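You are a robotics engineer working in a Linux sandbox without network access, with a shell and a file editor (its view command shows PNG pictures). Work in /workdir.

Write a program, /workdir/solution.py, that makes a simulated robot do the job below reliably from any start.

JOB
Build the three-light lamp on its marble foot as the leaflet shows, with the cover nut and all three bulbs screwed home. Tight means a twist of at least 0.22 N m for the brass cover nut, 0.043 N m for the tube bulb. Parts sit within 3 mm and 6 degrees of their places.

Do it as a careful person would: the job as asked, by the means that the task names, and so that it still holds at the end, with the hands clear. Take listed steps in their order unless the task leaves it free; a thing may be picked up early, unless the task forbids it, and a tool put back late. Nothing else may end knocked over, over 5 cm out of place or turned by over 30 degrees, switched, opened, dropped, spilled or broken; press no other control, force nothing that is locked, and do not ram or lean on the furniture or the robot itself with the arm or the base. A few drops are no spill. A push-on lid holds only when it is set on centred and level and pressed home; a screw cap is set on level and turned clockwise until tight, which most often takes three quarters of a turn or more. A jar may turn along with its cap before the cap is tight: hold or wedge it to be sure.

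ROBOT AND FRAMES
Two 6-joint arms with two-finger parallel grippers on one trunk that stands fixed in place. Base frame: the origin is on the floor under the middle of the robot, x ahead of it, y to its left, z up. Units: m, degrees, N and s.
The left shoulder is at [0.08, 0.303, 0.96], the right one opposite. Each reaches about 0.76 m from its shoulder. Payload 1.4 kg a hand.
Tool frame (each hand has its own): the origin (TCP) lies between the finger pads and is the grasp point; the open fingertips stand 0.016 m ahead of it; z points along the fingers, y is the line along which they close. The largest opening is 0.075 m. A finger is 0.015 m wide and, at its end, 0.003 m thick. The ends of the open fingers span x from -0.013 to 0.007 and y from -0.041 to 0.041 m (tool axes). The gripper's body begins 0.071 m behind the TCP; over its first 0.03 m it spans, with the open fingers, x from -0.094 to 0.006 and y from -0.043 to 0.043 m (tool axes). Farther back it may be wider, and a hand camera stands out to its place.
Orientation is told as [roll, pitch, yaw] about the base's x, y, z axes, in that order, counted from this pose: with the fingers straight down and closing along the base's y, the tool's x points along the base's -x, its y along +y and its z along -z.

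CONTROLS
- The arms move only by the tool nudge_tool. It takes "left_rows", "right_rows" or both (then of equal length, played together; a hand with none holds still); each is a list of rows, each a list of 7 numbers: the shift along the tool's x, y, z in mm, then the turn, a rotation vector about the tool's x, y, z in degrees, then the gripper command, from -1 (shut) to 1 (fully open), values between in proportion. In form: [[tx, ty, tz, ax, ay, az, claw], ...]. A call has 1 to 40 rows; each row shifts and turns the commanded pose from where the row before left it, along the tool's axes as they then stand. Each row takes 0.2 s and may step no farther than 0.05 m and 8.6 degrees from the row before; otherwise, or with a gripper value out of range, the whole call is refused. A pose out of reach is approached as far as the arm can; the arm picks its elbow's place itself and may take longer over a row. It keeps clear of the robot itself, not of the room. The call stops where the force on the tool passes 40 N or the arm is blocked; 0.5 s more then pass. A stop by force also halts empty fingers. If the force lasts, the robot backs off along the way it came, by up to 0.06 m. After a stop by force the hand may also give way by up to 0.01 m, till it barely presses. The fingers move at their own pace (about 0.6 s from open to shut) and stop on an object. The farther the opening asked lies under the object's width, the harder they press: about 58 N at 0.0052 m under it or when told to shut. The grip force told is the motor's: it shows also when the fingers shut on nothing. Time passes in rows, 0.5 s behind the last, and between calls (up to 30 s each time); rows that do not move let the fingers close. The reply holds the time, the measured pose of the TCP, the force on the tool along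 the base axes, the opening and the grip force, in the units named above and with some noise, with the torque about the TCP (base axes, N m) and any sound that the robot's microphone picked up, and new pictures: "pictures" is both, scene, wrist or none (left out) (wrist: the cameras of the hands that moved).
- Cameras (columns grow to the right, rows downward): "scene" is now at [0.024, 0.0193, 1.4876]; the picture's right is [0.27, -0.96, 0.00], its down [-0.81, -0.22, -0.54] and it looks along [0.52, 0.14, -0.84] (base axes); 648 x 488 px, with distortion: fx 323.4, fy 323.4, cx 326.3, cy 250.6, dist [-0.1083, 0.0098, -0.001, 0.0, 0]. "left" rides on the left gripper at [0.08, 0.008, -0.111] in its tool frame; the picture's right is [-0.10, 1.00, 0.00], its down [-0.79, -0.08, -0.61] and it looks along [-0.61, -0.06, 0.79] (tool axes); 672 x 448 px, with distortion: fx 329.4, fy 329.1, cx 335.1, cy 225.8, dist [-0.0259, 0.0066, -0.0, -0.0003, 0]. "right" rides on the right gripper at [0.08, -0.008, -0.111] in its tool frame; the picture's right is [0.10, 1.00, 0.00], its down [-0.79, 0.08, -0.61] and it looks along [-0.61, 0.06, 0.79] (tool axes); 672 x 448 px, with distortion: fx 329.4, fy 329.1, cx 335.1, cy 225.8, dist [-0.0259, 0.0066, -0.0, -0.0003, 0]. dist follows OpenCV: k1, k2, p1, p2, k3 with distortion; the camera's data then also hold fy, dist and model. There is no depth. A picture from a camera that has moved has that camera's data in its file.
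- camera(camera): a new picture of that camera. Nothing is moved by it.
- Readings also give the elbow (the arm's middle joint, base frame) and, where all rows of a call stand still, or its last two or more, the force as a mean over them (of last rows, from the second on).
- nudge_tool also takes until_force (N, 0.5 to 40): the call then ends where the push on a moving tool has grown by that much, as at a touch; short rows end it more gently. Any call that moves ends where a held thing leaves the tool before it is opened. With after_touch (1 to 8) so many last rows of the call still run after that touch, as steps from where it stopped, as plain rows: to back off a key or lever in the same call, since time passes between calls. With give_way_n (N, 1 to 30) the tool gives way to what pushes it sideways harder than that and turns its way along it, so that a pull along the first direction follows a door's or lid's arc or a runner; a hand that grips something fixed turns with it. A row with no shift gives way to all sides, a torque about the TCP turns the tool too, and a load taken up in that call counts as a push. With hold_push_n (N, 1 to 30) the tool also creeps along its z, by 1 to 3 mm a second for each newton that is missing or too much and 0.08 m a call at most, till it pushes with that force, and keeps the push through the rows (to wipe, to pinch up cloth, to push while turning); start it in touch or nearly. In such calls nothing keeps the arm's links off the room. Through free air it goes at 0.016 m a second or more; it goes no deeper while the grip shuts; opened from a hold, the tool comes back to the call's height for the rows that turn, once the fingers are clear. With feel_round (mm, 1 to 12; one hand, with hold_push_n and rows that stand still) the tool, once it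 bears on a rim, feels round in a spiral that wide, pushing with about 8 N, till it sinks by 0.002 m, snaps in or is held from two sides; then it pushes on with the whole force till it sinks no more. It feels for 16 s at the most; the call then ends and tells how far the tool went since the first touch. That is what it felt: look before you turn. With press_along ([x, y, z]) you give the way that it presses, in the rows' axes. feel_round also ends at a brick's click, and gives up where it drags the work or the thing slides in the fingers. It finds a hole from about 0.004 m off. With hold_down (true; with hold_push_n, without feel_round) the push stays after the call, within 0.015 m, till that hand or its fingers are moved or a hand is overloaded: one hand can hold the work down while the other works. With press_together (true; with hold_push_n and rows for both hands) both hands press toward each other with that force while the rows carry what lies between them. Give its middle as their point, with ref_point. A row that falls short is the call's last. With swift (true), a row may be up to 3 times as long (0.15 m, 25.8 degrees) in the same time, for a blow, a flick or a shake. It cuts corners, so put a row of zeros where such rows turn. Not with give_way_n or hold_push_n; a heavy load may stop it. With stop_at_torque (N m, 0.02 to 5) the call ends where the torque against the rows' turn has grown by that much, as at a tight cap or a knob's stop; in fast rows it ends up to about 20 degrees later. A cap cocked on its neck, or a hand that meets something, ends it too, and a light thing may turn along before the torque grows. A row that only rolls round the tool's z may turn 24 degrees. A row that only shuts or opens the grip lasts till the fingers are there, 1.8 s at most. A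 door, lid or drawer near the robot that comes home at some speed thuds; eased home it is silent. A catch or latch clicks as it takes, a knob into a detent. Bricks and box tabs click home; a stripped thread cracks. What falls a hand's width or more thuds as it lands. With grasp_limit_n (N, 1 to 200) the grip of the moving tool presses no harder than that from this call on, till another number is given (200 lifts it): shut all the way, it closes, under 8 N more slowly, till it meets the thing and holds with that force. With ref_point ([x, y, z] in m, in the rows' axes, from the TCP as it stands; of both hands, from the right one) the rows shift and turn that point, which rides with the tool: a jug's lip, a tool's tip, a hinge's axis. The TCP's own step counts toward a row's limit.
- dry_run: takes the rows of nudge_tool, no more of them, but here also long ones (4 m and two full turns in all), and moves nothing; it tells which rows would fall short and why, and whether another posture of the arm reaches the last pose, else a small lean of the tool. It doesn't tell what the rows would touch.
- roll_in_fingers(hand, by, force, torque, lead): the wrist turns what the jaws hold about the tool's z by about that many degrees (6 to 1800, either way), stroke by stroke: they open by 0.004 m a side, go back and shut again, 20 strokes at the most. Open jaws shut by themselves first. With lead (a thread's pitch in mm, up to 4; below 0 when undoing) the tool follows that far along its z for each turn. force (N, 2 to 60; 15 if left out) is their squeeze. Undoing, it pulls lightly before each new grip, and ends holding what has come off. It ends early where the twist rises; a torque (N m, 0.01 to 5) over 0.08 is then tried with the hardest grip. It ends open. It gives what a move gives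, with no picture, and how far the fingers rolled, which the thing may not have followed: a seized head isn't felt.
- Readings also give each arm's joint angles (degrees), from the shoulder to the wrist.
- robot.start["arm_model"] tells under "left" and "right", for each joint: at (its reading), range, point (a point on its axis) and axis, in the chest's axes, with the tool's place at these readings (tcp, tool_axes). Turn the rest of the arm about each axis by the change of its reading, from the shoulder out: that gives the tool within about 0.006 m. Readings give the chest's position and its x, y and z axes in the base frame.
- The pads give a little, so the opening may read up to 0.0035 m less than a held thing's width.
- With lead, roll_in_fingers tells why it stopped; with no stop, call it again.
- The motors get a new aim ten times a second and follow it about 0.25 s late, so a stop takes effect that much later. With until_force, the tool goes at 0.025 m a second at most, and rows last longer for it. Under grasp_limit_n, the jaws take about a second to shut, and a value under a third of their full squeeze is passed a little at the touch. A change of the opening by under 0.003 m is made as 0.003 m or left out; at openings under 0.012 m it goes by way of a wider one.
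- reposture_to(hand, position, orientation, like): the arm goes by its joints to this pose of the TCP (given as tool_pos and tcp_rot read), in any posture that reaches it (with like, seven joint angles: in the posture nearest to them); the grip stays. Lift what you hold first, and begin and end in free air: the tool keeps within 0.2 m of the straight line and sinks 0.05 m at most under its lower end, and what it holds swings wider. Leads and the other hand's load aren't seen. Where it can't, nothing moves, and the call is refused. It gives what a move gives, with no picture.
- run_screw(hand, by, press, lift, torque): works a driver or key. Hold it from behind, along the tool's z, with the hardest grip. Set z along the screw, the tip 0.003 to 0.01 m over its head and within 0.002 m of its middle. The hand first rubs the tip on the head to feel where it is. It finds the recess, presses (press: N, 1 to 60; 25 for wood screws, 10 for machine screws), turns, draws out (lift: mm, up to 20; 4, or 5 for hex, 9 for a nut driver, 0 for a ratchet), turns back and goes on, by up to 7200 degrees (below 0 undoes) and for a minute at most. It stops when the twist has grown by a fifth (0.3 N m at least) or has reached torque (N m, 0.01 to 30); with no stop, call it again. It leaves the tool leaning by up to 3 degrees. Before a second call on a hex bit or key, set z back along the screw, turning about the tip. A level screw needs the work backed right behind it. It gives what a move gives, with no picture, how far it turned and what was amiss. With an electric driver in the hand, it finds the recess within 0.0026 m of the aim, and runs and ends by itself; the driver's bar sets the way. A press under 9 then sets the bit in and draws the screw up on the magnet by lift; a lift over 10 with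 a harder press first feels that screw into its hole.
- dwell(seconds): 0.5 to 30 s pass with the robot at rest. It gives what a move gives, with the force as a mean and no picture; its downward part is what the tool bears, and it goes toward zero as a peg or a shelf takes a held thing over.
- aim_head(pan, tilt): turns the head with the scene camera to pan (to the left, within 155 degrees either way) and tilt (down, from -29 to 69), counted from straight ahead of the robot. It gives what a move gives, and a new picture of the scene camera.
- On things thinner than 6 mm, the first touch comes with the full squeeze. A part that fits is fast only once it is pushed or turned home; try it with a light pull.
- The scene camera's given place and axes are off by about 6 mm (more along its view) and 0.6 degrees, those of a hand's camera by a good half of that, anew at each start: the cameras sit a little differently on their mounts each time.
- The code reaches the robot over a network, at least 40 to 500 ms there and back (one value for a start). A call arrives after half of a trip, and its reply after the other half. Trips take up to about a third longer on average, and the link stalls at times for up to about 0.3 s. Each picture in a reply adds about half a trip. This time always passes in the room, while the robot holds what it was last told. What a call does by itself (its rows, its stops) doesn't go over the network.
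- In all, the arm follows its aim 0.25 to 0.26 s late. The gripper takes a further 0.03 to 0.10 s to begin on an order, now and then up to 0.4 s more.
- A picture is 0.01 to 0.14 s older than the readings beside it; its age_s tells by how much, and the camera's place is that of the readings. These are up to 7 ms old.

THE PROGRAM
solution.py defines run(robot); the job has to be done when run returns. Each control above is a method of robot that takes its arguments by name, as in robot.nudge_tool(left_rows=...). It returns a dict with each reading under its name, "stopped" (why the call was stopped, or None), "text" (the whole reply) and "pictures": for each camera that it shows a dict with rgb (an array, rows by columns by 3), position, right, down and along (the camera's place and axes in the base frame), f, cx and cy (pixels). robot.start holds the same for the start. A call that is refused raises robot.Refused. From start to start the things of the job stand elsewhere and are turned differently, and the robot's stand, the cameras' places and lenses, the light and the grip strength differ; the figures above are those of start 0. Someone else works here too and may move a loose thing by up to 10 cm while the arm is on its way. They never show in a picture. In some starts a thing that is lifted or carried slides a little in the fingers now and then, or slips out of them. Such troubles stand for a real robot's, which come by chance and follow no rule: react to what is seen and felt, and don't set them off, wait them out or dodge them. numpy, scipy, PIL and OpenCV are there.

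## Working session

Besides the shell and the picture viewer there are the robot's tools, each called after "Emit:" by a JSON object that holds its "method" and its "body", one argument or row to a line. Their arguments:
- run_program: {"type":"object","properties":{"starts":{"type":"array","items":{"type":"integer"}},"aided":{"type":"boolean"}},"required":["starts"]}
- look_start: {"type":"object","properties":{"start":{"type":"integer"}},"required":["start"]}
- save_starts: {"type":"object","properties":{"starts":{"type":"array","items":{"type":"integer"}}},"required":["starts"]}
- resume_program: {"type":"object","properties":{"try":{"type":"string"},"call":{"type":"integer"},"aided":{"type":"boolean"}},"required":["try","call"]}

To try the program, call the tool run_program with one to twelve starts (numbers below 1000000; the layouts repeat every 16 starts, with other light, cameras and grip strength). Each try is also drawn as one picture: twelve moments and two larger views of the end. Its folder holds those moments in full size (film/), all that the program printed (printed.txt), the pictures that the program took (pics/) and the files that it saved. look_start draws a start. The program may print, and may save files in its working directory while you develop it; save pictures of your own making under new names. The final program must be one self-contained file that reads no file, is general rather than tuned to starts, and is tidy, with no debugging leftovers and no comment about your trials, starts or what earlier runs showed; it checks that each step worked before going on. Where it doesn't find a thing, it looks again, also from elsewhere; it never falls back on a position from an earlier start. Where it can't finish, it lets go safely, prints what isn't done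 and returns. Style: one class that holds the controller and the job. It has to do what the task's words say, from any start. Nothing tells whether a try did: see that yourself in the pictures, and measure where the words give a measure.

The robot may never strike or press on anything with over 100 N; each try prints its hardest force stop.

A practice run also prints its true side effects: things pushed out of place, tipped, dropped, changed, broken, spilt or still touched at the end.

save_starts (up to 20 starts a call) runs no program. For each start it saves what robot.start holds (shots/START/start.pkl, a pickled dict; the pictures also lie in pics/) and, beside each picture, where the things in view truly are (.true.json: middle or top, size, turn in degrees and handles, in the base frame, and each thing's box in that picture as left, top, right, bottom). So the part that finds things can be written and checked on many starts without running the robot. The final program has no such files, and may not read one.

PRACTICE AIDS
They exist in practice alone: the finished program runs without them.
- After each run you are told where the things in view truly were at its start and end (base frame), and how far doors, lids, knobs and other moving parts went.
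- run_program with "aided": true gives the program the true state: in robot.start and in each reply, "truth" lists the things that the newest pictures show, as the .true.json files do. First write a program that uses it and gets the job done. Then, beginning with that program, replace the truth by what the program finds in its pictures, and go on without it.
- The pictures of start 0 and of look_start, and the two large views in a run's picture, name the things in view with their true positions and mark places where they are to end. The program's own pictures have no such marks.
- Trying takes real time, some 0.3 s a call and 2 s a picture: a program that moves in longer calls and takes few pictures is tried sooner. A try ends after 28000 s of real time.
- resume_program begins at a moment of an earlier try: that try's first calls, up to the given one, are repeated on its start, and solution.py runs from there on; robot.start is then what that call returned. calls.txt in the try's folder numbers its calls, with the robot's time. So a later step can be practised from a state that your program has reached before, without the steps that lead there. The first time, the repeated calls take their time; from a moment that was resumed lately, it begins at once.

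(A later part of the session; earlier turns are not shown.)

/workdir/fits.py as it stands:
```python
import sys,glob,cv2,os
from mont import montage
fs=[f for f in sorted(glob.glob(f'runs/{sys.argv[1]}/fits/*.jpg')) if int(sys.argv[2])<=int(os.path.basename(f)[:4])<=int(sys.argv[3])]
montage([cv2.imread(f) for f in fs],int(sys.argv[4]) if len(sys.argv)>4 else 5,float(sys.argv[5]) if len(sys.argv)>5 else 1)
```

View /workdir/tmp/b.png

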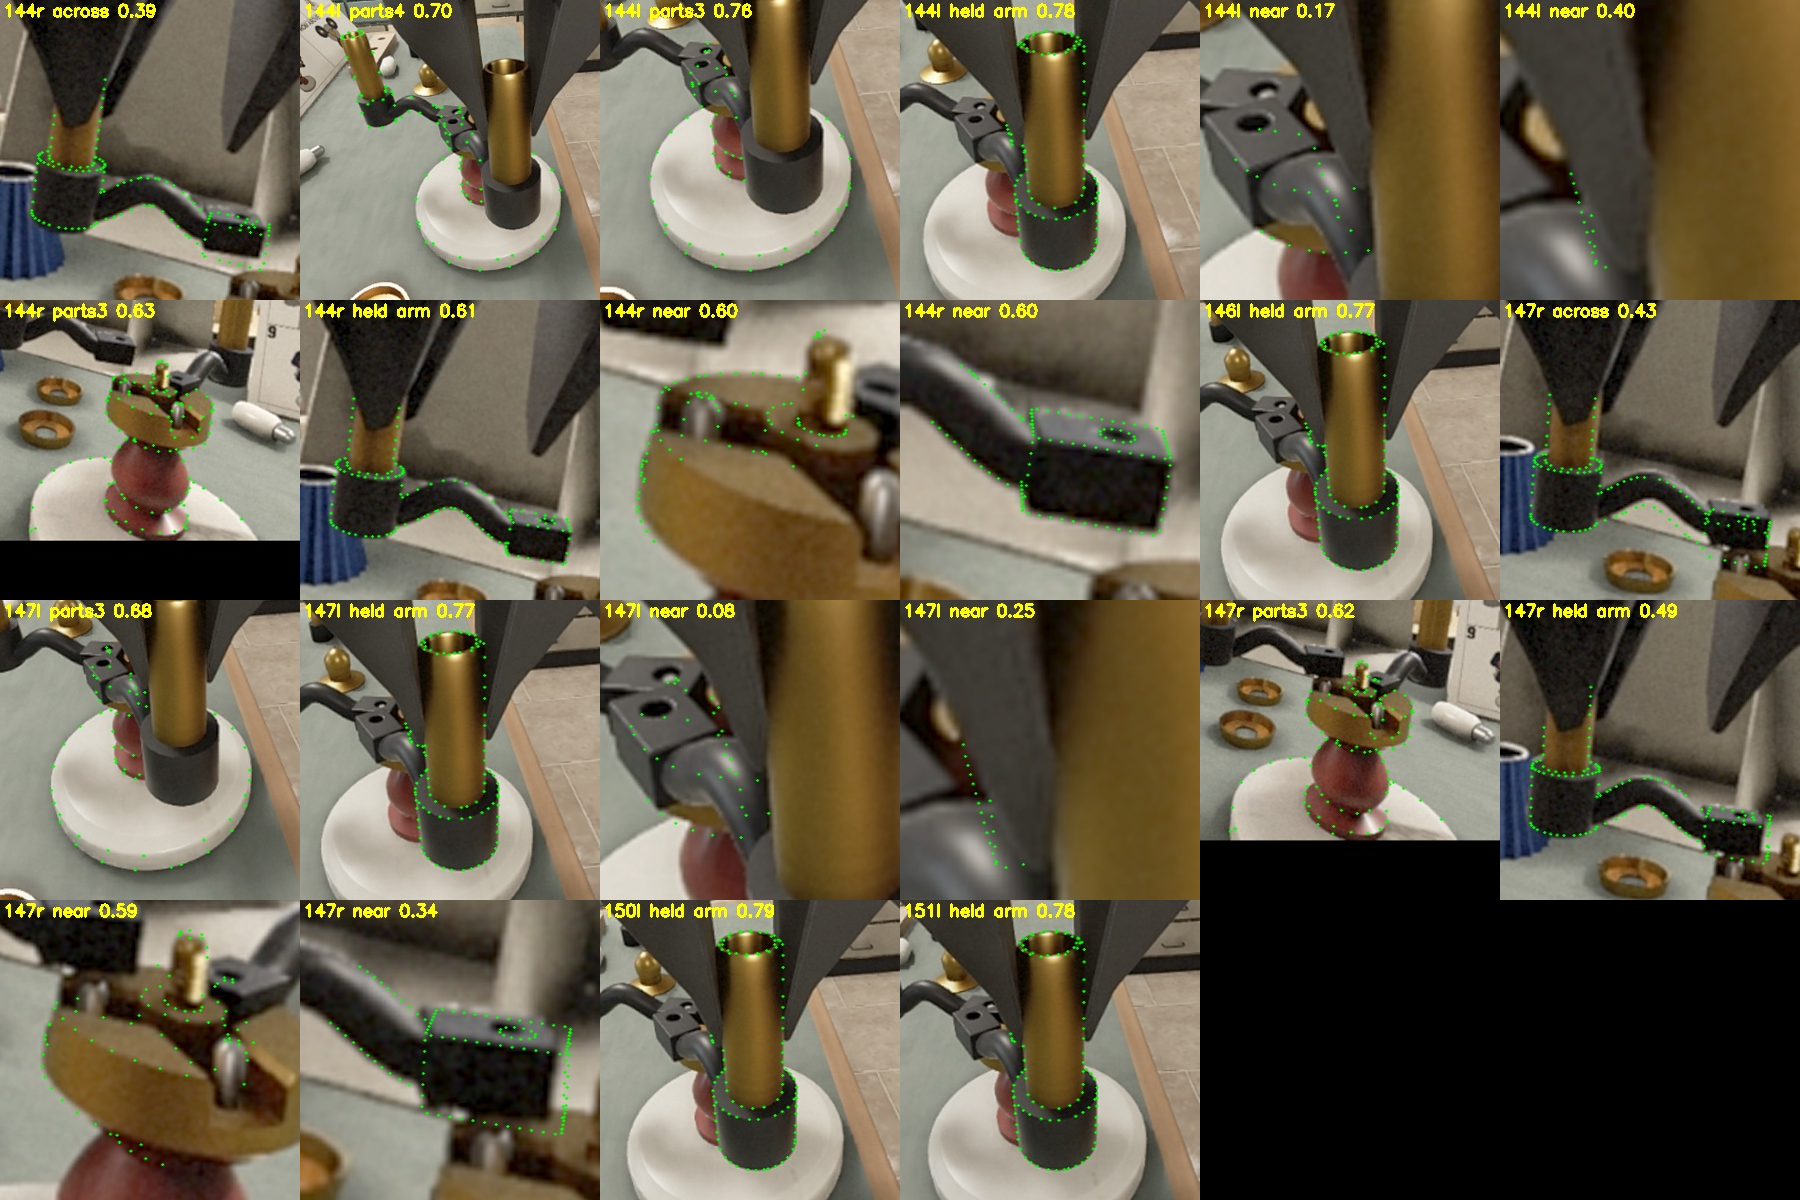

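View /workdir/tmp/a.png

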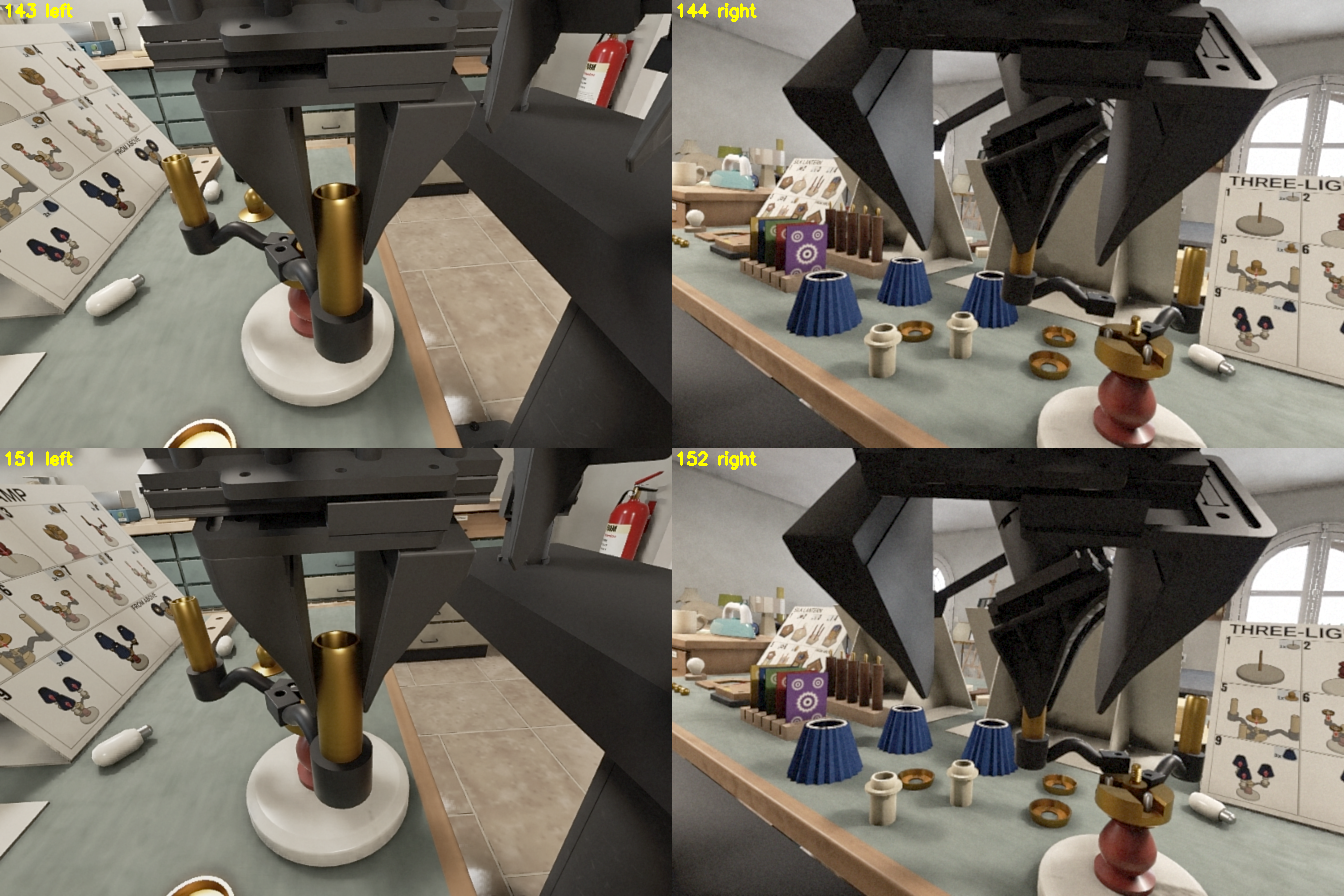

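```bash
cd /workdir && python fits.py 034_start43 119 143 6 && cat src/b2_fit.py && ./lg 034_start43 119 144 all | cut -c1-180
```

```text
# ---------------------------------------------------------------- fitting shapes to pictures

def prepare(view):
    """Adds to a view its tones (light and two colour differences) and a map of its edges' directions."""
    r, g, b = np.moveaxis(np.sqrt((view.rgb.astype(np.float32) + 6) / 261), -1, 0)
    view.tones = np.dstack([cv2.GaussianBlur((r + 2 * g + b) / 4, (0, 0), 0.6),
                            cv2.GaussianBlur(np.dstack([r - g, 0.6 * (b - g)]), (0, 0), 0.9)])
    gx, gy = (cv2.Scharr(view.tones, cv2.CV_32F, *d, scale=1 / 32) for d in ((1, 0), (0, 1)))
    xx, xy, yy = (gx * gx).sum(-1), (gx * gy).sum(-1), (gy * gy).sum(-1)
    view.grain = max(float(np.sqrt(np.percentile(xx + yy, 30))), 0.002)
    view.ridges = np.dstack([xx - yy, 2 * xy]) / (xx + yy + (3 * view.grain) ** 2)[..., None]
    return view


def painted(view, things):
    """Which pixels the things, given as (shape, pose), cover."""
    mask = np.zeros(view.rgb.shape[:2], np.uint8)
    for shape, T in things:
        pixels, depth = project(view, carry(T, shape.facets.reshape(-1, 3)))
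        for facet in np.int32(pixels.reshape(-1, 4, 2)[depth.reshape(-1, 4).min(1) > 0.01]):
            cv2.fillConvexPoly(mask, facet, 1)
    return mask


def sample(image, pixels):
    flat = np.float32(pixels).reshape(-1, pixels.shape[-2], 2)
    found = [cv2.remap(image, flat[k:k + 30000], None, cv2.INTER_LINEAR) for k in range(0, len(flat), 30000)]
    return np.concatenate(found).reshape(pixels.shape[:-1] + image.shape[2:])


def in_picture(view, pixels, depth):
    size = np.array(view.rgb.shape[1::-1])
    return (depth > 0.03) & (np.abs(pixels - size / 2) < size / 2 - 4).all(-1)


def hidden(eye, points, things):
    """Which points lie behind one of the things, given as (shape, pose)."""
    covered = np.zeros(len(points), bool)
    for shape, T in things:
        local = carry(inv(T), np.vstack([eye, points]))
        rays, middle = local[1:] - local[0], shape.middle - local[0]
        near = np.flatnonzero(~covered & (norm(np.cross(unit(rays), middle)) < shape.radius))
        if len(near):
            facets = shape.facets - local[0]
            offset = (facets.mean(1) * shape.normals).sum(1)
            facets, planes = facets[offset < -1e-6], (shape.normals / np.minimum(offset, -1e-6)[:, None])[offset < -1e-6]
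            walls = np.cross(facets, np.roll(facets, -1, 1))
            hit = np.float32(rays[near] - 1.5 * MM * unit(rays[near])) @ np.float32(planes.T) > 1
            for k in range(4):
                hit &= np.float32(rays[near]) @ np.float32(walls[:, k].T) <= 0
            covered[near] = hit.any(1)
    return covered


def outline(view, shape, T, others=(), most=300):
    """Spots on the shape's edges that show in the view, and the pixels of edge that each stands for."""
    eye = carry(inv(T), view.T[:3, 3])
    facing = (shape.sides @ (eye - shape.spots)[..., None])[..., 0] > 0
    spots = np.flatnonzero((facing[:, 0] != facing[:, 1]) | (shape.crease & facing[:, 0]))
    points = carry(T, shape.spots[spots])
    pixels, depth = project(view, points)
    run = project(view, points + shape.along[spots] @ T[:3, :3].T * shape.lengths[spots, None])[0] - pixels
    keep = np.flatnonzero(in_picture(view, pixels, depth) & (norm(run) > 0.2))
    stride = max(1.0, len(keep) / (2 * most))
    keep = keep[np.arange(0, len(keep) - 0.5, stride).astype(int)]
    keep = keep[~hidden(view.T[:3, 3], points[keep], [*view.hands, *others, (shape, T)])]
    return Record(spots=spots[keep], points=shape.spots[spots[keep]], weights=stride * norm(run[keep]),
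                  normals=unit(run[keep]) @ [[0, 1], [-1, 0]])


def agreement(ridges, line, pixels):
    """How well an outline at these pixels lies on a picture's edges: the sum over its length, each pixel up to 1."""
    x, y = line.normals.T
    found = sample(ridges, pixels)
    return found.reshape(found.shape[:-2] + (-1,)) @ np.float32(np.c_[x * x - y * y, 2 * x * y] * line.weights[:, None]).ravel()


def freedom(about, shifts=(), turns=()):
    """The ways a thing may have moved, one a row: shifts, and turns about a point, each of its likely size."""
    return np.array([np.r_[s, 0, 0, 0] for s in shifts] + [np.r_[np.cross(about, t), t] for t in turns])


def screwed(twist):
    motion = np.zeros((4, 4))
    motion[:3, :3], motion[:3, 3] = skew(twist[3:]), twist[:3]
    return linalg.expm(motion)


def edge_misses(view, line, T, reach):
    """How far along its normal each spot of an outline finds an edge, and how clearly."""
    steps = np.arange(-np.ceil(2 * reach) - 1, np.ceil(2 * reach) + 1.1, 0.5)
    pixels = project(view, carry(T, line.points))[0][:, None] + steps[:, None] * line.normals[:, None]
    across = line.normals[:, None] @ [[0, 1], [-1, 0]]
    tones = sum(sample(view.tones, pixels + k * across) for k in (-1, 0, 1)) / 3
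    slope = norm(tones[:, 2:] - tones[:, :-2])
    peak = (slope[:, 1:-1] >= slope[:, :-2]) & (slope[:, 1:-1] > slope[:, 2:])
    merit = peak * np.sqrt(slope[:, 1:-1]) * np.exp(-0.5 * (steps[2:-2] / reach) ** 2)
    best, rows = merit.argmax(1) + 1, np.arange(len(merit))
    a, b, c = (slope[rows, best + k] for k in (-1, 0, 1))
    misses = steps[best + 1] + np.clip(0.25 * (a - c) / np.minimum(a - 2 * b + c, -1e-9), -0.5, 0.5)
    return misses, peak.any(1) * b * b / (b * b + (4 * view.grain) ** 2)


def fit(views, shape, T, free, others=(), start=None, reach=2.5):
    """Moves a shape from T, in the ways that are free, till it lies on the edges in the views.

    Returns its pose, the freedom that is left, the share of its outline found and that outline's length."""
    amounts = np.zeros(len(free)) if start is None else np.array(start, float)
    for step in range(9):
        now = screwed(amounts @ free) @ T
        if step % 3 == 0:
            lines = [(view, line) for view in views if len((line := outline(view, shape, now, others)).points)]
        H, pull, width = np.eye(len(free)), -amounts, max(1.0, reach * 0.8 ** step)
        for view, line in lines:
            points = carry(now, line.points)
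            rates = (line.normals[:, None] @ pixel_rates(view.T, view.K[0, 0], points))[:, 0]
            rates = np.c_[rates, np.cross(points, rates)] @ free.T
            misses, clear = edge_misses(view, line, now, width)
            weights = 0.5 * line.weights * clear / (1 + (1.6 * misses / width) ** 2) ** 2
            H, pull = H + rates.T @ (weights[:, None] * rates), pull + rates.T @ (weights * misses)
        amounts = amounts + np.linalg.solve(H, pull)
    now, length = screwed(amounts @ free) @ T, sum(line.weights.sum() for _, line in lines)
    found = sum(agreement(view.ridges, line, project(view, carry(now, line.points))[0]) for view, line in lines)
    return Record(T=now, free=np.linalg.solve(np.linalg.cholesky(H), free), amounts=amounts,
                  share=float(found / max(length, 1)), length=length)


def search(views, shape, T, free, others=(), span=2.5, tries=3):
    """Like fit, but first scans the three freedoms that show most, out to `span` times their likely size."""
    lines = [(view, line) for view in views if len((line := outline(view, shape, T, others, 50)).points)]
    if not lines:
        return Record(T=T, free=free, amounts=np.zeros(len(free)), share=0.0, length=0.0)
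    rates = []
    for view, line in lines:
        points = carry(T, line.points)
        rates.append(pixel_rates(view.T, view.K[0, 0], points) @ (free[:, :3].T - skew(points) @ free[:, 3:].T))
    across = np.vstack([(line.normals[:, None] @ rate)[:, 0] for (_, line), rate in zip(lines, rates)])
    _, sizes, ways = np.linalg.svd(across / np.sqrt(len(across)))
    steps = [int(min(span * size / 1.2, most)) for size, most in zip(sizes, (16, 12, 4))]
    grid = np.stack(np.meshgrid(*[np.arange(-n, n + 1) * span / max(n, 1) for n in steps], indexing="ij"), -1)
    amounts = grid @ ways[:len(steps)]
    merit = sum(agreement(cv2.GaussianBlur(view.ridges, (0, 0), 0.9), line,
                          np.float32(project(view, carry(T, line.points))[0])
                          + np.tensordot(np.float32(amounts), np.float32(rate), (-1, -1)))
                for (view, line), rate in zip(lines, rates))
    merit = merit / sum(line.weights.sum() for _, line in lines) - 0.008 * (grid ** 2).sum(-1)
    peaks = np.argwhere((merit == ndimage.maximum_filter(merit, 3)) & (merit >= min(0.6 * merit.max() - 0.03, merit.max())))
    peaks = sorted(map(tuple, peaks), key=lambda peak: -merit[peak])[:tries]
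    return max((fit(views, shape, T, free, others, amounts[peak]) for peak in peaks),
               key=lambda found: found.share - 0.006 * found.amounts @ found.amounts)
120   fit rest arm l 0.71 979 [-0.4  0.3  0.2 -0.2]
120 rests arm [-1.1  0.6  0.4]
121 settle left [-2.   0.  -5.4] [ 0.1  0.6 -0. ]
122 settle left [-0.5  0.3 -1.8] [-0.1  0.2 -0.1]
123   fit rest arm l 0.7 1148 [ 0.5  0.3 -0.   0.1]
123 rests arm [ 1.4  1.  -0. ]
125 gripped arm left 60.0 [-3.4  2.2  0.2] -0.7 39.5
126   fit held arm l 0.73 1398 [-0.3  1.3 -0.3  0.6 -0.8 -1.1  0.1]
126 hold moved arm [-1.9 -0.6  1.6] [ 0.6 -2.3 -1.4]
127   fit held arm l 0.7 1359 [ 0.5 -0.1  0.6 -0.2 -0.6  0.1  0.3]
127 hold moved arm [0.1 0.1 2.8] [-1.  -1.7 -0.4]
128 settle left [ 3.9 -4.6 -0.6] [-1.1 -0.7 -0.3]
129 settle left [-0.1 -0.4 -0.2] [-0.3 -0.1 -0.1]
130 set down [2.3 0.9 1.6] [ 0.  -0.6  0.3] [-0.8, -0.4, 0.2]
132   fit rest arm l 0.67 1060 [-0.1 -0.1  1.   0.3]
132 rests arm [-0.5 -1.3  1.5]
132 ===== arm 0 clock 399.0 real 429 cpu 39
132 leg arm direct left 0.01
133   fit rest arm l 0.78 641 [-0.2 -1.2 -0.  -1.3]
133 rests arm [ 0.1  0.3 -0. ]
134 settle left [ 0.6  0.9 -2.3] [0.1 0.2 0. ]
135   fit rest arm l 0.79 702 [-0.2 -1.9 -0.3 -1.7]
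135 rests arm [ 0.6 -0.9 -0.5]
137 gripped arm left 22.0 [ 0.7  0.1 -0.7] -0.7 40.3
138   fit held arm l 0.77 712 [ 0.2  0.3 -0.7  0.1 -0.5 -0.  -0. ]
138 hold moved arm [-1.1  0.1 -0.8] [ 0.2 -1.4  0. ]
138 ===== mount arm 0 clock 417.3 real 447 cpu 40
140 settle left [0.5 2.9 0.9] [ 0.4 -0.2 -0.2]
141 settle left [-0.9  0.4 -0.3] [ 0.3 -0.2 -0.1]
141 view right 3.02 [10.3 22.4 29.6]
143   fit held arm l 0.72 784 [ 0.2  0.4 -0.2 -0.3  0.8 -0.1  0.4]
143 hold moved arm [ 2.8  0.6 -1.3] [-0.7  2.5 -1.1]
144   fit across r 0.39 491 [-0.1  0.3  0.8  0.1  0. ]
144   fit parts4 l 0.7 1565 [-0.1  0.4  1.7  0.1]
144 lamp [-0.4  1.3  2.6] 0.12 0.7 1
144   fit parts3 l 0.76 913 [-0.  -0.  -0.1  0.6  0.2  0.4]
144   fit held arm l 0.78 729 [ 0.1 -0.  -0.1  0.1 -0.   0.3 -0.7]
144   fit near l 0.17 145 [-0.2 -0.1  0.1 -0.1 -0.1 -0.1]
144   fit near l 0.4 30 [ 0.  -0.   0.  -0.  -0.  -0.1]
144 sight left [ 3.1 -0.2 -0.4] [ 3.   0.2 -0.1] [0.5 2.2]
144   fit parts3 r 0.63 1170 [-2.4 -0.5 -2.   0.2 -0.  -0.2]
144   fit held arm r 0.61 499 [ 1.4  0.   0.4 -1.1 -0.1 -0.4  2.1]
144   fit near r 0.6 257 [ 0.  -0.2 -0.1 -0.   0.6 -0.1]
144   fit near r 0.6 200 [ 0.   0.1  0.1 -0.  -0.1  0. ]
144 sight right [-12.7  -6.   -2.1] [-0.8 -3.9 -5.7] [0.3 0.4]
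144 miss [ 6.9 -1.2 24.7] True
```

View /workdir/tmp/a.png

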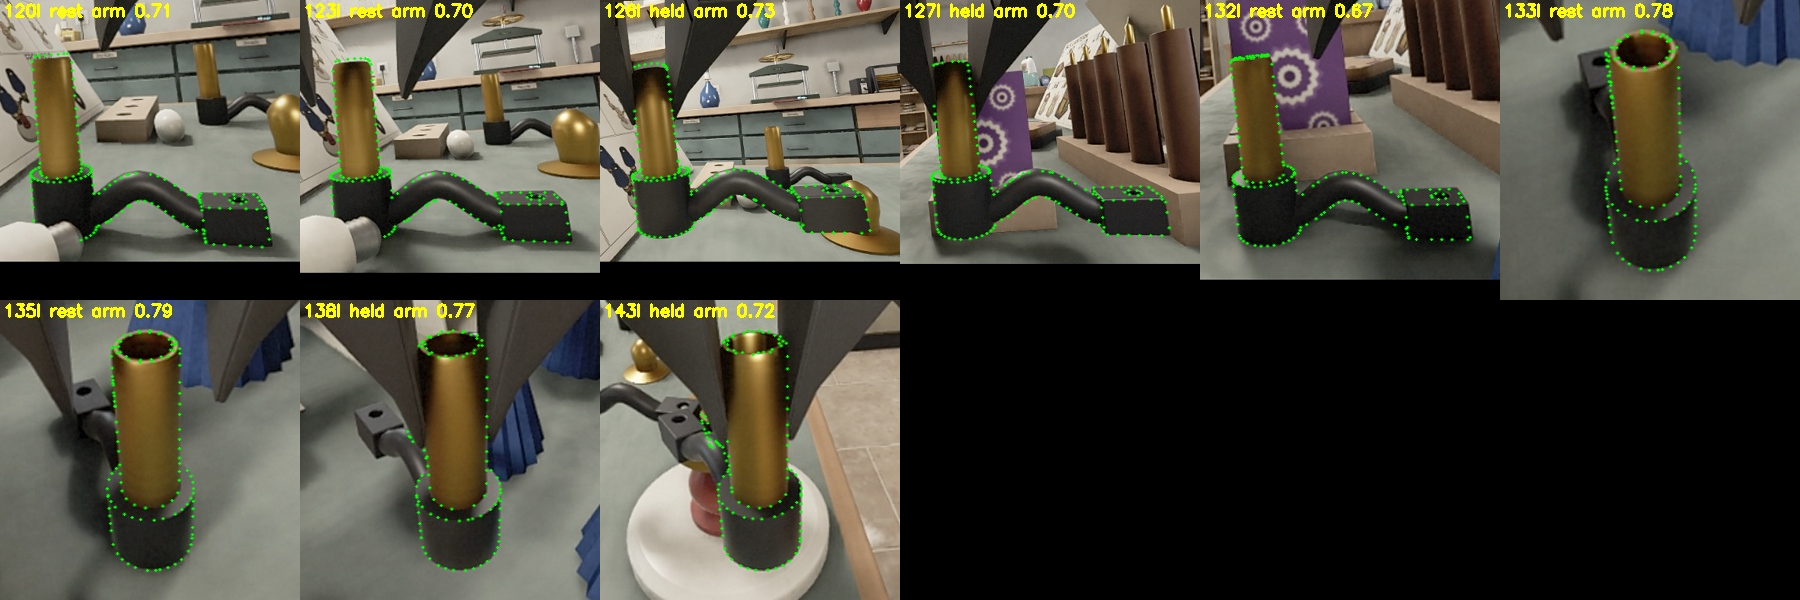

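```bash
cd /workdir && cat src/b4_plan.py src/e_plan.py
```

```text
# ---------------------------------------------------------------- holds and the room they need

# height on the thing, its width there, how far ahead of the TCP the pads meet it, how much wider they open (mm); its use
BUILD, CARRY, PINCH, ENDWISE = range(4)
GRIPS = {"foot": [(62, 7.2, 0, 20, BUILD)], "column": [(55.5, 41.2, 2, 20, BUILD), (25, 45.6, 3, 20, CARRY)],
         "hub": [(12.5, 58, 7, 17, BUILD)], "arm": [(62, 19.3, 0, 20, BUILD), (13, 28.8, 6, 20, CARRY)],
         "nut": [(26, 27.9, 3, 20, BUILD)], "cup": [(10.6, 51, 9, 20, BUILD)],
         "sleeve": [(38.5, 37.9, 3, 20, BUILD), (14, 26.9, 5, 20, CARRY)], "shade": [(62, 63.5, 9, 11.5, BUILD)],
         "bulb": [(42, 24, 3, 20, BUILD), (34, 24, 7, 20, CARRY), (23, 24, 7, 20, CARRY), (4.5, 13, 7, 20, CARRY),
                  (42, 24, 10, 10, PINCH), (28, 24, 10, 10, PINCH), (28.85, 57.7, 10, 12, ENDWISE)]}
SQUEEZE = {"foot": 200, "column": 30, "hub": 35, "arm": 45, "nut": 30, "cup": 18, "sleeve": 18, "shade": 14, "bulb": 14}
DROOP = {"foot": 0.022}      # how far a thing's weight pulls the hand down
TILTS = np.r_[-135:-14:15, 0, 8, 15, 22, 30, 37, 45, 52, 60:136:15] * DEG
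SPINS = upright(0, 0, 0) @ pose(turn=np.outer(np.arange(36) * 10 * DEG, UP))
BACK = 0.065        # how far the hand draws back from a hold
CAMERA = np.array([0.08, 0, -0.111])

# balls that fill the hand: x, y, z and radius in mm
FINGER_BALLS = np.array([(x, y, z, r) for xs, y, z, r in [
    ((-2, 5), 1.7, 12, 3), ((-11, -4, 3), 2.7, 3, 4), ((-19, -8, 2), 4, -8, 5.5), ((-29, -14, 0), 7.5, -22, 8),
    ((-44, -23, -3), 11, -38, 11), ((-68, -48, -28, -6), 14, -56, 14)] for x in xs]) * MM
BODY_BALLS = np.array([(x, y, -86, 23) for x in (-80, -56, -32, -8) for y in (-29, 0, 29)]
                      + [(-44, 0, -125, 40), (-44, 0, -166, 46), (88, 0, -121, 31), (25, 0, -115, 14),
                         (52, 0, -118, 14)]) * MM
FINGER_CORNERS = np.array([(x, y, z) for x, z, ys in [(7, 15, (0, 3)), (-4, 15, (0, 3)), (-17, 0, (6,)), (-80, -53, (25,))]
                           for y in ys]) * MM


def both_fingers(points, opening):
    points = points + np.multiply.outer(opening / 2, (0, 1, 0))[..., None, :]
    return np.concatenate([points, points * (1, -1, 1)], -2)


def widest_between(shape, tool):
    """The opening at which the fingers, or a slightly larger pair, would first meet a thing."""
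    x, y, z = carry(inv(tool), shape.spots).T / MM
    between = (z < 16) & (x < 8) & (x > np.interp(z, (-76, -53, -32, -10, 0, 15), (-94, -80, -45, -26, -17, -4)) - 2)
    return 2 * MM * (np.abs(y) - np.interp(z, (-53, -15), (3, 0)))[between].max(initial=0)


def holds_of(kind):
    """The tool poses, in a thing's own frame, at which the hand may hold it."""
    spins = np.arange(3, 36, 6) if kind == "hub" else np.arange(36)
    grip, tilt, spin = (a.ravel() for a in np.meshgrid(np.arange(len(GRIPS[kind])), TILTS, spins, indexing="ij"))
    height, width, lead, spare, use = np.array(GRIPS[kind], float)[grip].T
    T = (SPINS[spin] @ tool_pose(np.outer(height * MM, UP), 0 * tilt, tilt)
         @ pose(np.outer(-lead * MM, UP), np.outer(use == ENDWISE, 90 * DEG * UP)))
    _, first, family = np.unique(np.c_[grip, tilt, spin % {"arm": 36, "hub": 12}.get(kind, 1)], axis=0,
                                 return_index=True, return_inverse=True)
    skin = cKDTree(SHAPES[kind].skin)
    clear = np.array([widest_between(SHAPES[kind], T[k]) < (width[k] + 3.5) * MM
                      and (skin.query(carry(T[k], BODY_BALLS[:, :3]))[0] > BODY_BALLS[:, 3]).all() for k in first])[family]
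    clear &= (use != ENDWISE) | (np.abs(np.cos(tilt)) < 0.1)
    return Record(T=T, width=width * MM, tilt=tilt, family=family, clear=clear, opening=(width + spare) * MM,
                  builds=(use == BUILD) & (tilt >= 0) & (tilt < 46 * DEG), doubt=np.array([0, 0, 2, 3])[use.astype(int)],
                  passes=clear & (use == CARRY) & (height < 25) & (np.abs(tilt + np.pi / 2) < 0.3))


HOLDS = {kind: holds_of(kind) for kind in GRIPS}


def arm_balls(hand, tools, opening):
    """Middles and radii of balls that fill fingers, hand and forearm at each tool pose."""
    points = forward(hand, inverse(hand, tools)[0])[1]
    fore = points[:, 3, None] + np.linspace(0, 1, 5)[:, None] * (points[:, 2, None] - points[:, 3, None])
    return (np.concatenate([carry(tools, both_fingers(FINGER_BALLS[:, :3], opening)), carry(tools, BODY_BALLS[:, :3]),
                            fore], 1), np.r_[FINGER_BALLS[:, 3], FINGER_BALLS[:, 3], BODY_BALLS[:, 3], [0.05] * 5])


def padded(middles, radii, more=0.0):
    """An arm's balls with the room that the robot keeps between its arms."""
    return middles, radii + np.where(radii > 0.02, 14 * MM, MM) + more


def finger_height(tools, opening):
    return carry(tools, both_fingers(FINGER_CORNERS, opening))[..., 2].min(-1) - TABLE


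def gaps(room, middles, radii):
    """How far each set of balls keeps from the points in the room, the other arm and the robot's deck and shoulders."""
    near = np.minimum(room.tree.query(middles, distance_upper_bound=0.085)[0], 0.085) + room.slack
    deck = norm(np.maximum(np.abs(middles - (-0.2, 0, 0.83)) - (0.36, 0.42, 0.063), 0)) - 4 * MM
    shoulders = norm(np.maximum(np.abs(np.abs(middles) - (0.06, 0.3, 0.94)) - (0, 0, 0.05), 0)) - 0.056
    near = np.minimum(near, np.minimum(deck, shoulders))
    for middle, radius in room.balls:
        near = np.minimum(near, norm(middles - middle) - radius)
    return (near - radii).min(-1)


def hand_gaps(room, hand, tools, opening):
    middles, radii = arm_balls(hand, tools, opening)
    body = 2 * len(FINGER_BALLS)
    return np.minimum(gaps(room, middles, radii), (middles[:, body:, 2] - radii[body:]).min(1) - TABLE)


def crowding(gap):
    """The cost of coming this near to something."""
    return np.where(gap > 1.5 * MM, (np.maximum(12 * MM - gap, 0) / (4.5 * MM)) ** 2, np.inf)


def cheapest(costs, further, most=900):
    """The choice whose known cost and further cost add up least, and that sum. Further costs are found lazily."""
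    order, best = np.argsort(costs)[:most], (None, np.inf)
    for first in range(0, len(order), 60):
        batch = order[first:first + 60]
        batch = batch[costs[batch] < best[1]]
        if not len(batch):
            break
        total = costs[batch] + further(batch)
        if total.min() < best[1]:
            best = batch[total.argmin()], total.min()
    return best

    # ------------------------------------------------------------ planning

    def room(self, hand=None, but=(), more=()):
        """What a hand has to keep clear of: things, clutter and, if the hand is named, the other arm.

        After setbacks, it may pass closer."""
        things = self.shapes(*but, *[part for part in self.parts if part.hand and part.hand == hand]) + list(more)
        points = np.vstack([self.clutter] + [carry(T, shape.skin) for shape, T in things])
        balls = []
        if hand:
            middles, radii = padded(*arm_balls(OTHER[hand], self.tool(OTHER[hand])[None], self.width(OTHER[hand])))
            balls = list(zip(middles[0], radii))
        return Record(tree=cKDTree(points, balanced_tree=False), balls=balls, slack=min(self.setbacks, 4) * MM)

    def strain(self, hand, tools):
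        """The cost of standing near the ends of the joints, or with a stretched elbow."""
        errors = self.errors[hand]
        q, room = inverse(hand, shifted(inv(self.level) @ tools, -errors[13:16]), errors[:6])
        cost = (np.maximum(18 * DEG - room, 0) / (8 * DEG)) ** 2 + (np.maximum(62 * DEG - q[..., 2], 0) / (15 * DEG)) ** 2
        return np.where(room > 4 * DEG, cost, np.inf)

    def reach_cost(self, hand, tools, opening, rise):
        """The cost of holding at tool poses, drawing back from them and rising from them."""
        cost = np.full(len(tools), np.inf)
        k = (finger_height(tools, opening) > 0.5 * MM) & (tools[:, 2, 2] < 0.3)
        stations = [tools[k], tools[k] @ pose((0, 0, -BACK)), shifted(tools[k], rise * UP)]
        cost[k] = (np.max([self.strain(hand, T) for T in stations], 0)
                   + ((np.arccos(np.minimum(-tools[k, 2, 2], 1)) - 20 * DEG) / (25 * DEG)) ** 2 + (np.abs(tools[k, 2, 1]) / 0.25) ** 2)
        return cost

    def room_cost(self, hand, tools, opening, rise, room):
        stations = [tools @ pose((0, 0, -share * BACK)) for share in (0, 0.3, 1)]
        stations += [shifted(tools, share * rise * UP) for share in (0.4, 1)]
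        return crowding(np.min([hand_gaps(room, hand, T, opening) for T in stations], 0))

    def hold_costs(self, hand, kind, T, rise, room, building=False):
        """The cost of each of a thing's holds where it rests at T."""
        holds = HOLDS[kind]
        tools = T @ holds.T
        cost = self.reach_cost(hand, tools, holds.opening, rise) + holds.doubt
        cost[(cost > 12) | ~holds.clear | (building & ~holds.builds)] = np.inf
        if len(k := np.flatnonzero(np.isfinite(cost))):
            cost[k] += self.room_cost(hand, tools[k], holds.opening[k], rise, room)
        return cost + self.setbacks * self.dice.random(holds.family.max() + 1)[holds.family]

    def free_spots(self, kind, attitude, count, keep_off):
        """Poses, at random, at which a thing could rest on bare table with room round it."""
        shape = SHAPES[kind]
        covered = np.any([footprint(*thing) for thing in keep_off], 0)
        room = np.minimum(distance_to(~self.free) + 5 * MM, distance_to(covered))
        cells = np.argwhere(room > 0.02)
        spots = MAP[tuple(cells[self.dice.integers(len(cells), size=count)].T)]
        poses = pose(np.c_[spots, 0 * spots[:, 0]], np.outer(self.dice.uniform(0, 2 * np.pi, count), UP))
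        poses = poses @ resting(kind, attitude)
        rim = np.round((carry(poses, thinned(shape.corners, 15 * MM))[..., :2] - MAP[0, 0]) / CELL).astype(int)
        gap = room[tuple(np.moveaxis(np.clip(rim, 0, np.array(room.shape) - 1), -1, 0))].min(1)
        return poses, np.where(gap > 0.015, (np.maximum(0.04 - gap, 0) / 0.015) ** 2, np.inf)

    def draw(self, costs, count):
        odds = np.exp((costs.min() - costs) / 1.5)
        return self.dice.choice(len(costs), count, p=odds / odds.sum())

    def plan_relay(self, part, giver, starts, taker, ends, ghosts=(), count=20000):
        """The best way to set a thing down on the table, so that it can be taken on from there."""
        holds = HOLDS[part.kind]
        stands = part.kind != "bulb" and part.T[2, 2] < 0.98
        attitude = np.eye(4) if stands else shifted(part.T, -part.T[:3, 3])
        poses, cost = self.free_spots(part.kind, attitude, count, self.shapes(part) + list(ghosts))
        i, j = self.draw(starts.costs, count), self.draw(ends, count)
        give, take = poses @ starts.T[i], poses @ holds.T[j]
        cost += starts.costs[i] + ends[j] + 2 * norm(poses[:, :2, 3] - part.T[:2, 3])
        k = np.isfinite(cost)
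        cost[k] += (self.reach_cost(giver, give[k], starts.opening[i[k]], BACK)
                    + self.reach_cost(taker, take[k], holds.opening[j[k]], BACK))
        now, later = self.room(but=[part]), self.room(but=[part], more=ghosts)
        k, total = cheapest(cost, lambda k: self.room_cost(giver, give[k], starts.opening[i[k]], BACK, now)
                            + self.room_cost(taker, take[k], holds.opening[j[k]], BACK, later))
        return Record(way="table", hand=giver, cost=total + 4, **{} if k is None else dict(hold=i[k], T=poses[k]))

    def plan_handover(self, part, giver, starts, ends, count=40000):
        """The best way to pass a thing to the other hand in the air."""
        holds, taker, dice = HOLDS[part.kind], OTHER[giver], self.dice
        i, j = self.draw(starts.costs, count), self.draw(ends, count)
        at = dice.uniform((0.22, -0.25, 0.84), (0.46, 0.25, 1.08), (count, 3))
        take = tool_pose(at, dice.uniform(-130, 30, count) * DEG * SIDE[taker], dice.uniform(0, 100, count) * DEG)
        take = take @ pose(turn=np.outer(dice.normal(0, 25 * DEG, count), UP))
        poses = take @ inv(holds.T)[j]
        give = poses @ starts.T[i]
        cost = starts.costs[i] + ends[j] + 10 * (at[:, 2] - 0.84) + 2 * (1 + take[:, 2, 2]) ** 2
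        cost += np.where((give[:, :3, 2] * take[:, :3, 2]).sum(1) < 0.4, 0, np.inf)
        for hand, tools in ((giver, give), (taker, take)):
            for back in (0, BACK):
                k = np.isfinite(cost)
                cost[k] += self.strain(hand, tools[k] @ pose((0, 0, -back))) / 2
        room = self.room(but=[part])

        def further(k):
            arms = [[padded(*arm_balls(hand, tools[k] @ pose((0, 0, -back)), opening)) for back in (0, 0.02, BACK)]
                    for hand, tools, opening in ((giver, give, starts.opening[i[k]]), (taker, take, holds.opening[j[k]]))]
            apart = np.min([(norm(a[:, :, None] - b[:, None]) - ra[:, None] - rb).min((1, 2))
                            for (a, ra), (b, rb) in [(arms[0][0], arm) for arm in arms[1]]
                            + [(arm, arms[1][0]) for arm in arms[0][1:]]], 0)
            clear = np.min([np.minimum(gaps(room, a, r), (a[..., 2] - r).min(1) - TABLE) for a, r in arms[0] + arms[1]], 0)
            return crowding(apart) + crowding(clear - 0.005)

        k, total = cheapest(cost, further)
        return Record(way="air", hand=giver, cost=total + 4,
                      **{} if k is None else dict(hold=i[k], T=poses[k], next_hold=j[k]))

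    def start_holds(self, part):
        """For each hand that could take a thing, or has it: the holds to start from."""
        holds, starts = HOLDS[part.kind], {}
        if part.hand:
            return {part.hand: Record(T=part.hold[None], costs=np.zeros(1), opening=holds.opening[[part.hold_index]],
                                      index=np.array([part.hold_index]))}
        room = self.room(but=[part])
        for hand in HANDS:
            costs = self.hold_costs(hand, part.kind, part.T, BACK, room)
            if len(k := np.flatnonzero(np.isfinite(costs))):
                starts[hand] = Record(T=holds.T[k], costs=costs[k], opening=holds.opening[k], index=k)
        return starts

    def end_holds(self, part, seat):
        """For each hand that reaches a seat: what each hold costs there."""
        holds, room, ends = HOLDS[part.kind], self.room(but=[part]), {}
        for hand in HANDS:
            costs = self.hold_costs(hand, part.kind, seat, SEATS[part.kind][1] * MM + 0.03, room, building=True)
            costs += 12 * max(SIDE[OTHER[hand]] * seat[1, 0] * (part.kind == "arm"), 0) ** 2     # it would block the other's view
            best = np.full(holds.family.max() + 1, np.inf)
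            np.minimum.at(best, holds.family, costs)
            if np.isfinite(best).any():
                ends[hand] = best[holds.family]
        return ends

    def plan_relays(self, part, starts, ends, ghosts=()):
        if part.kind == "bulb":
            ends = {hand: np.where(HOLDS["bulb"].passes, 5.0, np.inf) for hand in HANDS}
        return [self.plan_relay(part, giver, starts[giver], taker, ends[taker], ghosts) for giver in starts for taker in ends]

    def best_leg(self, legs, starts):
        leg = min(legs, key=lambda leg: leg.cost, default=Record(cost=np.inf))
        if np.isfinite(leg.cost):
            leg.hold = starts[leg.hand].index[leg.hold]
        return leg

    def best_turn(self, part, seat):
        """The turn on its seat, among those that a held part's shape allows, at which the hand has it easiest; its cost."""
        turns, rise = SPINS[::{"arm": 36, "hub": 12}.get(part.kind, 1)], SEATS[part.kind][1] * MM + 0.03
        tools, opening = seat @ turns @ part.hold, np.full(len(turns), HOLDS[part.kind].opening[part.hold_index])
        room = self.room(but=[part])
        k, cost = cheapest(self.reach_cost(part.hand, tools, opening, rise),
                           lambda k: self.room_cost(part.hand, tools[k], opening[k], rise, room))
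        return turns[k or 0], cost

    def plan_move(self, part, seat, ends, detours):
        """The first leg of the best way to bring a thing to its seat."""
        starts, legs = self.start_holds(part), []
        for hand in HANDS:
            if hand in starts and hand in ends:
                costs = starts[hand].costs + ends[hand][starts[hand].index]
                if part.hand:
                    costs[0] = self.best_turn(part, seat)[1] / 2 if HOLDS[part.kind].builds[part.hold_index] else np.inf
                legs.append(Record(way="direct", hand=hand, cost=costs.min(), hold=costs.argmin()))
            if detours and hand in starts and OTHER[hand] in ends and part.T[2, 2] < 0.9:
                legs.append(self.plan_handover(part, hand, starts[hand], ends[OTHER[hand]]))
        if detours and min([leg.cost for leg in legs] + [np.inf]) > 6 + 3 * (part.kind == "bulb"):
            legs += self.plan_relays(part, starts, ends, lamp_at(self.site))
        return self.best_leg(legs, starts)

    def plan_route(self, hand, start, end):
        """Stations between which the hand can swing, with what it holds, clear of everything."""
        room, opening = self.room(hand), self.width(hand)
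        load = [carry(inv(part.hold), thinned(SHAPES[part.kind].skin, 0.012)) for part in self.parts if part.hand == hand]

        def gap(tools):
            found = [hand_gaps(room, hand, tools, opening), finger_height(tools, opening)]
            for points in load:
                points = carry(tools, points)
                found += [gaps(room, points, 2 * MM), points[..., 2].min(1) - TABLE]
            return np.min(found, 0)

        ends = inverse(hand, np.array([start, end]))[0]
        end_gaps = gap(np.array([start, end]))
        for margin, count, spread in ((0.028, 40, 0.1), (0.016, 80, 0.14), (0.006, 120, 0.14)):
            stations = forward(hand, ends[0] + self.dice.uniform(-0.3, 1.3, (count, 1)).clip(0, 1) * (ends[1] - ends[0]))[0]
            stations = shifted(stations, self.dice.normal(0, spread / 2, (count, 3)) * (1, 1, 0)
                               + np.outer(self.dice.uniform(0, 1.5 * spread, count), UP))
            stations = stations @ pose(turn=np.outer(self.dice.uniform(0, 3 * spread, count), (0, -1, 0)))
            stations = stations[np.isfinite(self.strain(hand, stations))]
            stations = np.array([start, end, *stations[gap(stations) > margin]] if len(stations) else [start, end])
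            q = inverse(hand, stations)[0]
            lengths = norm((q[:, None] - q) * (0.4, 0.35, 0.3, 0.2, 0.15, 0.08)) + 0.03
            checked = set()
            for _ in range(150):
                before = sparse.csgraph.dijkstra(lengths, indices=1, return_predecessors=True)[1]
                path = [0]
                while path[-1] > 1 or len(path) == 1:
                    path.append(before[path[-1]])
                if path[-1] < 0:
                    break
                for a, b in set(zip(path, path[1:])) - checked:
                    tools = forward(hand, np.linspace(q[a], q[b], int(lengths[a, b] / 0.012) + 2))[0]
                    need = end_gaps[:, None] - 2 * MM + 0.25 * norm(tools[:, :3, 3] - stations[:2, None, :3, 3])
                    if (gap(tools) < np.minimum(need.min(0), margin)).any():
                        lengths[a, b] = lengths[b, a] = 0
                        break
                    checked.add((a, b))
                else:
                    return list(stations[path[1:]])
        raise Setback(f"no free way for the {hand} hand")

    def plan_site(self):
        """The pose of the foot, turned as the hub is to be, at which both hands reach the lamp best."""
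        foot, holds = self.loose("foot")[0], HOLDS["bulb"]
        tools, reaches = holds.T[holds.builds], np.arange(0.15, 0.72, 0.02)
        spots = np.vstack([foot.T[:2, 3], np.mgrid[0.34:0.47:0.01, -0.08:0.19:0.01].reshape(2, -1).T])
        spot, yaw = (a.ravel() for a in np.mgrid[:len(spots), 0:120:10])
        sites = pose(np.c_[spots[spot], np.full(len(spot), TABLE)], np.outer(yaw * DEG, UP))
        axes = np.stack([seat_on(sites, "arm", stack)[:, :2, 3] for stack in range(3)] + [spots[spot]], 1)
        cost = 2.0 * (spot > 0)
        for hand in HANDS:
            way = np.array([0.8, -0.6 * SIDE[hand], 0])
            ease = [self.reach_cost(hand, shifted(tools, shoulder(hand) + reach * way - 0.075 * UP), 0.04 + 0 * tools[:, 0, 0],
                                    0.08).min() for reach in reaches]
            cost += 2 * np.interp(norm(axes - shoulder(hand)[:2]), reaches, np.minimum(ease, 4)).sum(1)
        cells = tuple(np.moveaxis(np.round((axes - MAP[0, 0]) / CELL).astype(int), -1, 0))
        edge = distance_to(~self.free | footprint(SHAPES["block"], self.loose("block")[0].T) if self.loose("block") else ~self.free)
        cost += np.where((edge[cells][:, STEM] > 0.07) | (spot == 0), 0, np.inf)
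        cost += ((np.maximum(0.07 - cKDTree(self.clutter[self.clutter[:, 2] > TABLE + 0.06, :2]).query(axes)[0], 0) / 0.02) ** 2).sum(1)
        for part in self.parts:
            if part.kind in SEATS:
                gap = distance_to(footprint(SHAPES[part.kind], part.T))[cells]
                late = part.kind not in ("column", "hub")
                cost += 1.5 * ((gap[:, STEM] < 0.08) & (spot > 0) | late & (gap.min(1) < 0.04))
        self.say("site", sites[cost.argmin()][:2, 3], yaw[cost.argmin()], cost.min(), cost[spot == 0].min())  #D
        return sites[cost.argmin()]

    def in_the_way(self, part):
        """Whether a loose part stands where the foot is to go, or couldn't be taken once the lamp has grown."""
        foot = self.loose("foot")[0]
        gap = norm(carry(part.T, SHAPES[part.kind].spots)[:, :2] - self.site[:2, 3]).min()
        if gap > 0.22:
            return False
        if gap < 0.078 and norm(foot.T[:3, 3] - self.site[:3, 3]) > 0.012:
            return True
        kinds = [*SEATS, None]
        lamp = lamp_at(self.site, kinds[kinds.index(part.kind) + (COUNTS[part.kind] > 1)])
        earlier = [other for other in self.parts if other.kind in kinds[:kinds.index(part.kind)]]
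        room = self.room(but=[part, foot, *earlier], more=lamp)
        return min(self.hold_costs(hand, part.kind, part.T, BACK, room, part.kind != "bulb").min() for hand in HANDS) > 4

    def plan_view(self, hand, point, rise, distance, bearings, subjects=(), busy=(), count=6000):
        """A pose from which a hand's camera sees a point, from about that far and that steeply, and across the bearings."""
        dice = self.dice
        bearing, rises = dice.uniform(-np.pi, np.pi, count), rise + dice.uniform(-12, 35, count) * DEG
        distances = distance + 0.24 * dice.random(count) ** 1.5
        eyes = point + distances[:, None] * np.c_[-np.cos(rises) * np.cos(bearing), -np.cos(rises) * np.sin(bearing), np.sin(rises)]
        aside, below = dice.uniform(-25, 25, count) * DEG, dice.uniform(16, 32, count) * DEG
        tools = tool_pose(eyes, bearing + aside, np.pi / 2 - rises - below) @ pose(-CAMERA)
        cost = (self.strain(hand, tools) + ((distances - distance) / 0.07) ** 2 + ((rises - rise) / (20 * DEG)) ** 2
                + sum(6 * np.cos(bearing - other) ** 2 for other in bearings) + (aside / (30 * DEG)) ** 2)
        room = self.room(hand)
        for T in busy:
            middles, radii = padded(*arm_balls(OTHER[hand], T[None], 0.075), 0.025)
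            room.balls += list(zip(middles[0], radii))
        things = self.shapes(*subjects) + hand_shapes(self.tool(OTHER[hand]), self.width(OTHER[hand]))
        probes = point + np.array([(x, y, z) for x, y in ((16, 0), (-16, 0), (0, 16), (0, -16)) for z in (-20, -5, 15)]) * MM

        def further(k):
            cost = crowding(hand_gaps(room, hand, tools[k], 0.075) - 0.012)
            return [c + 16 * hidden(eyes[n], probes, things).mean() if c < 6 else np.inf for n, c in zip(k, cost)]

        k, total = cheapest(cost, further, 3000)
        self.say("view", hand, total, None if k is None else (bearing[k] / DEG, rises[k] / DEG, distances[k] * 100))  #D
        return Record(cost=total, **{} if k is None else dict(T=tools[k], bearing=bearing[k]))

    def plan_strokes(self, part):
        """The hand, the first hold and the angle of the best stroke that turns a part clockwise."""
        holds, room, strokes = HOLDS[part.kind], self.room(but=[part]), []
        middle = shifted(self.seat(part.kind, part.stack), THREADS[part.kind].start / 2 * MM * UP)
        for hand in HANDS:
            costs = self.hold_costs(hand, part.kind, middle, 0.02, room, building=True) + (holds.tilt / (25 * DEG)) ** 2
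            worst = costs = costs.reshape(-1, 36)
            for steps in range(1, 17):
                worst = np.maximum(worst, np.roll(costs, steps, 1))
                if steps >= 4:
                    strokes.append((worst.min() + 70 / steps, hand, worst.argmin(), steps))
        cost, hand, index, steps = min(strokes)
        self.say("strokes", hand, cost, holds.tilt[index] / DEG, steps)  #D
        if not np.isfinite(cost):
            raise Setback(f"no room to turn the {part.kind}")
        return hand, holds.T[index], steps * 10 * DEG
```

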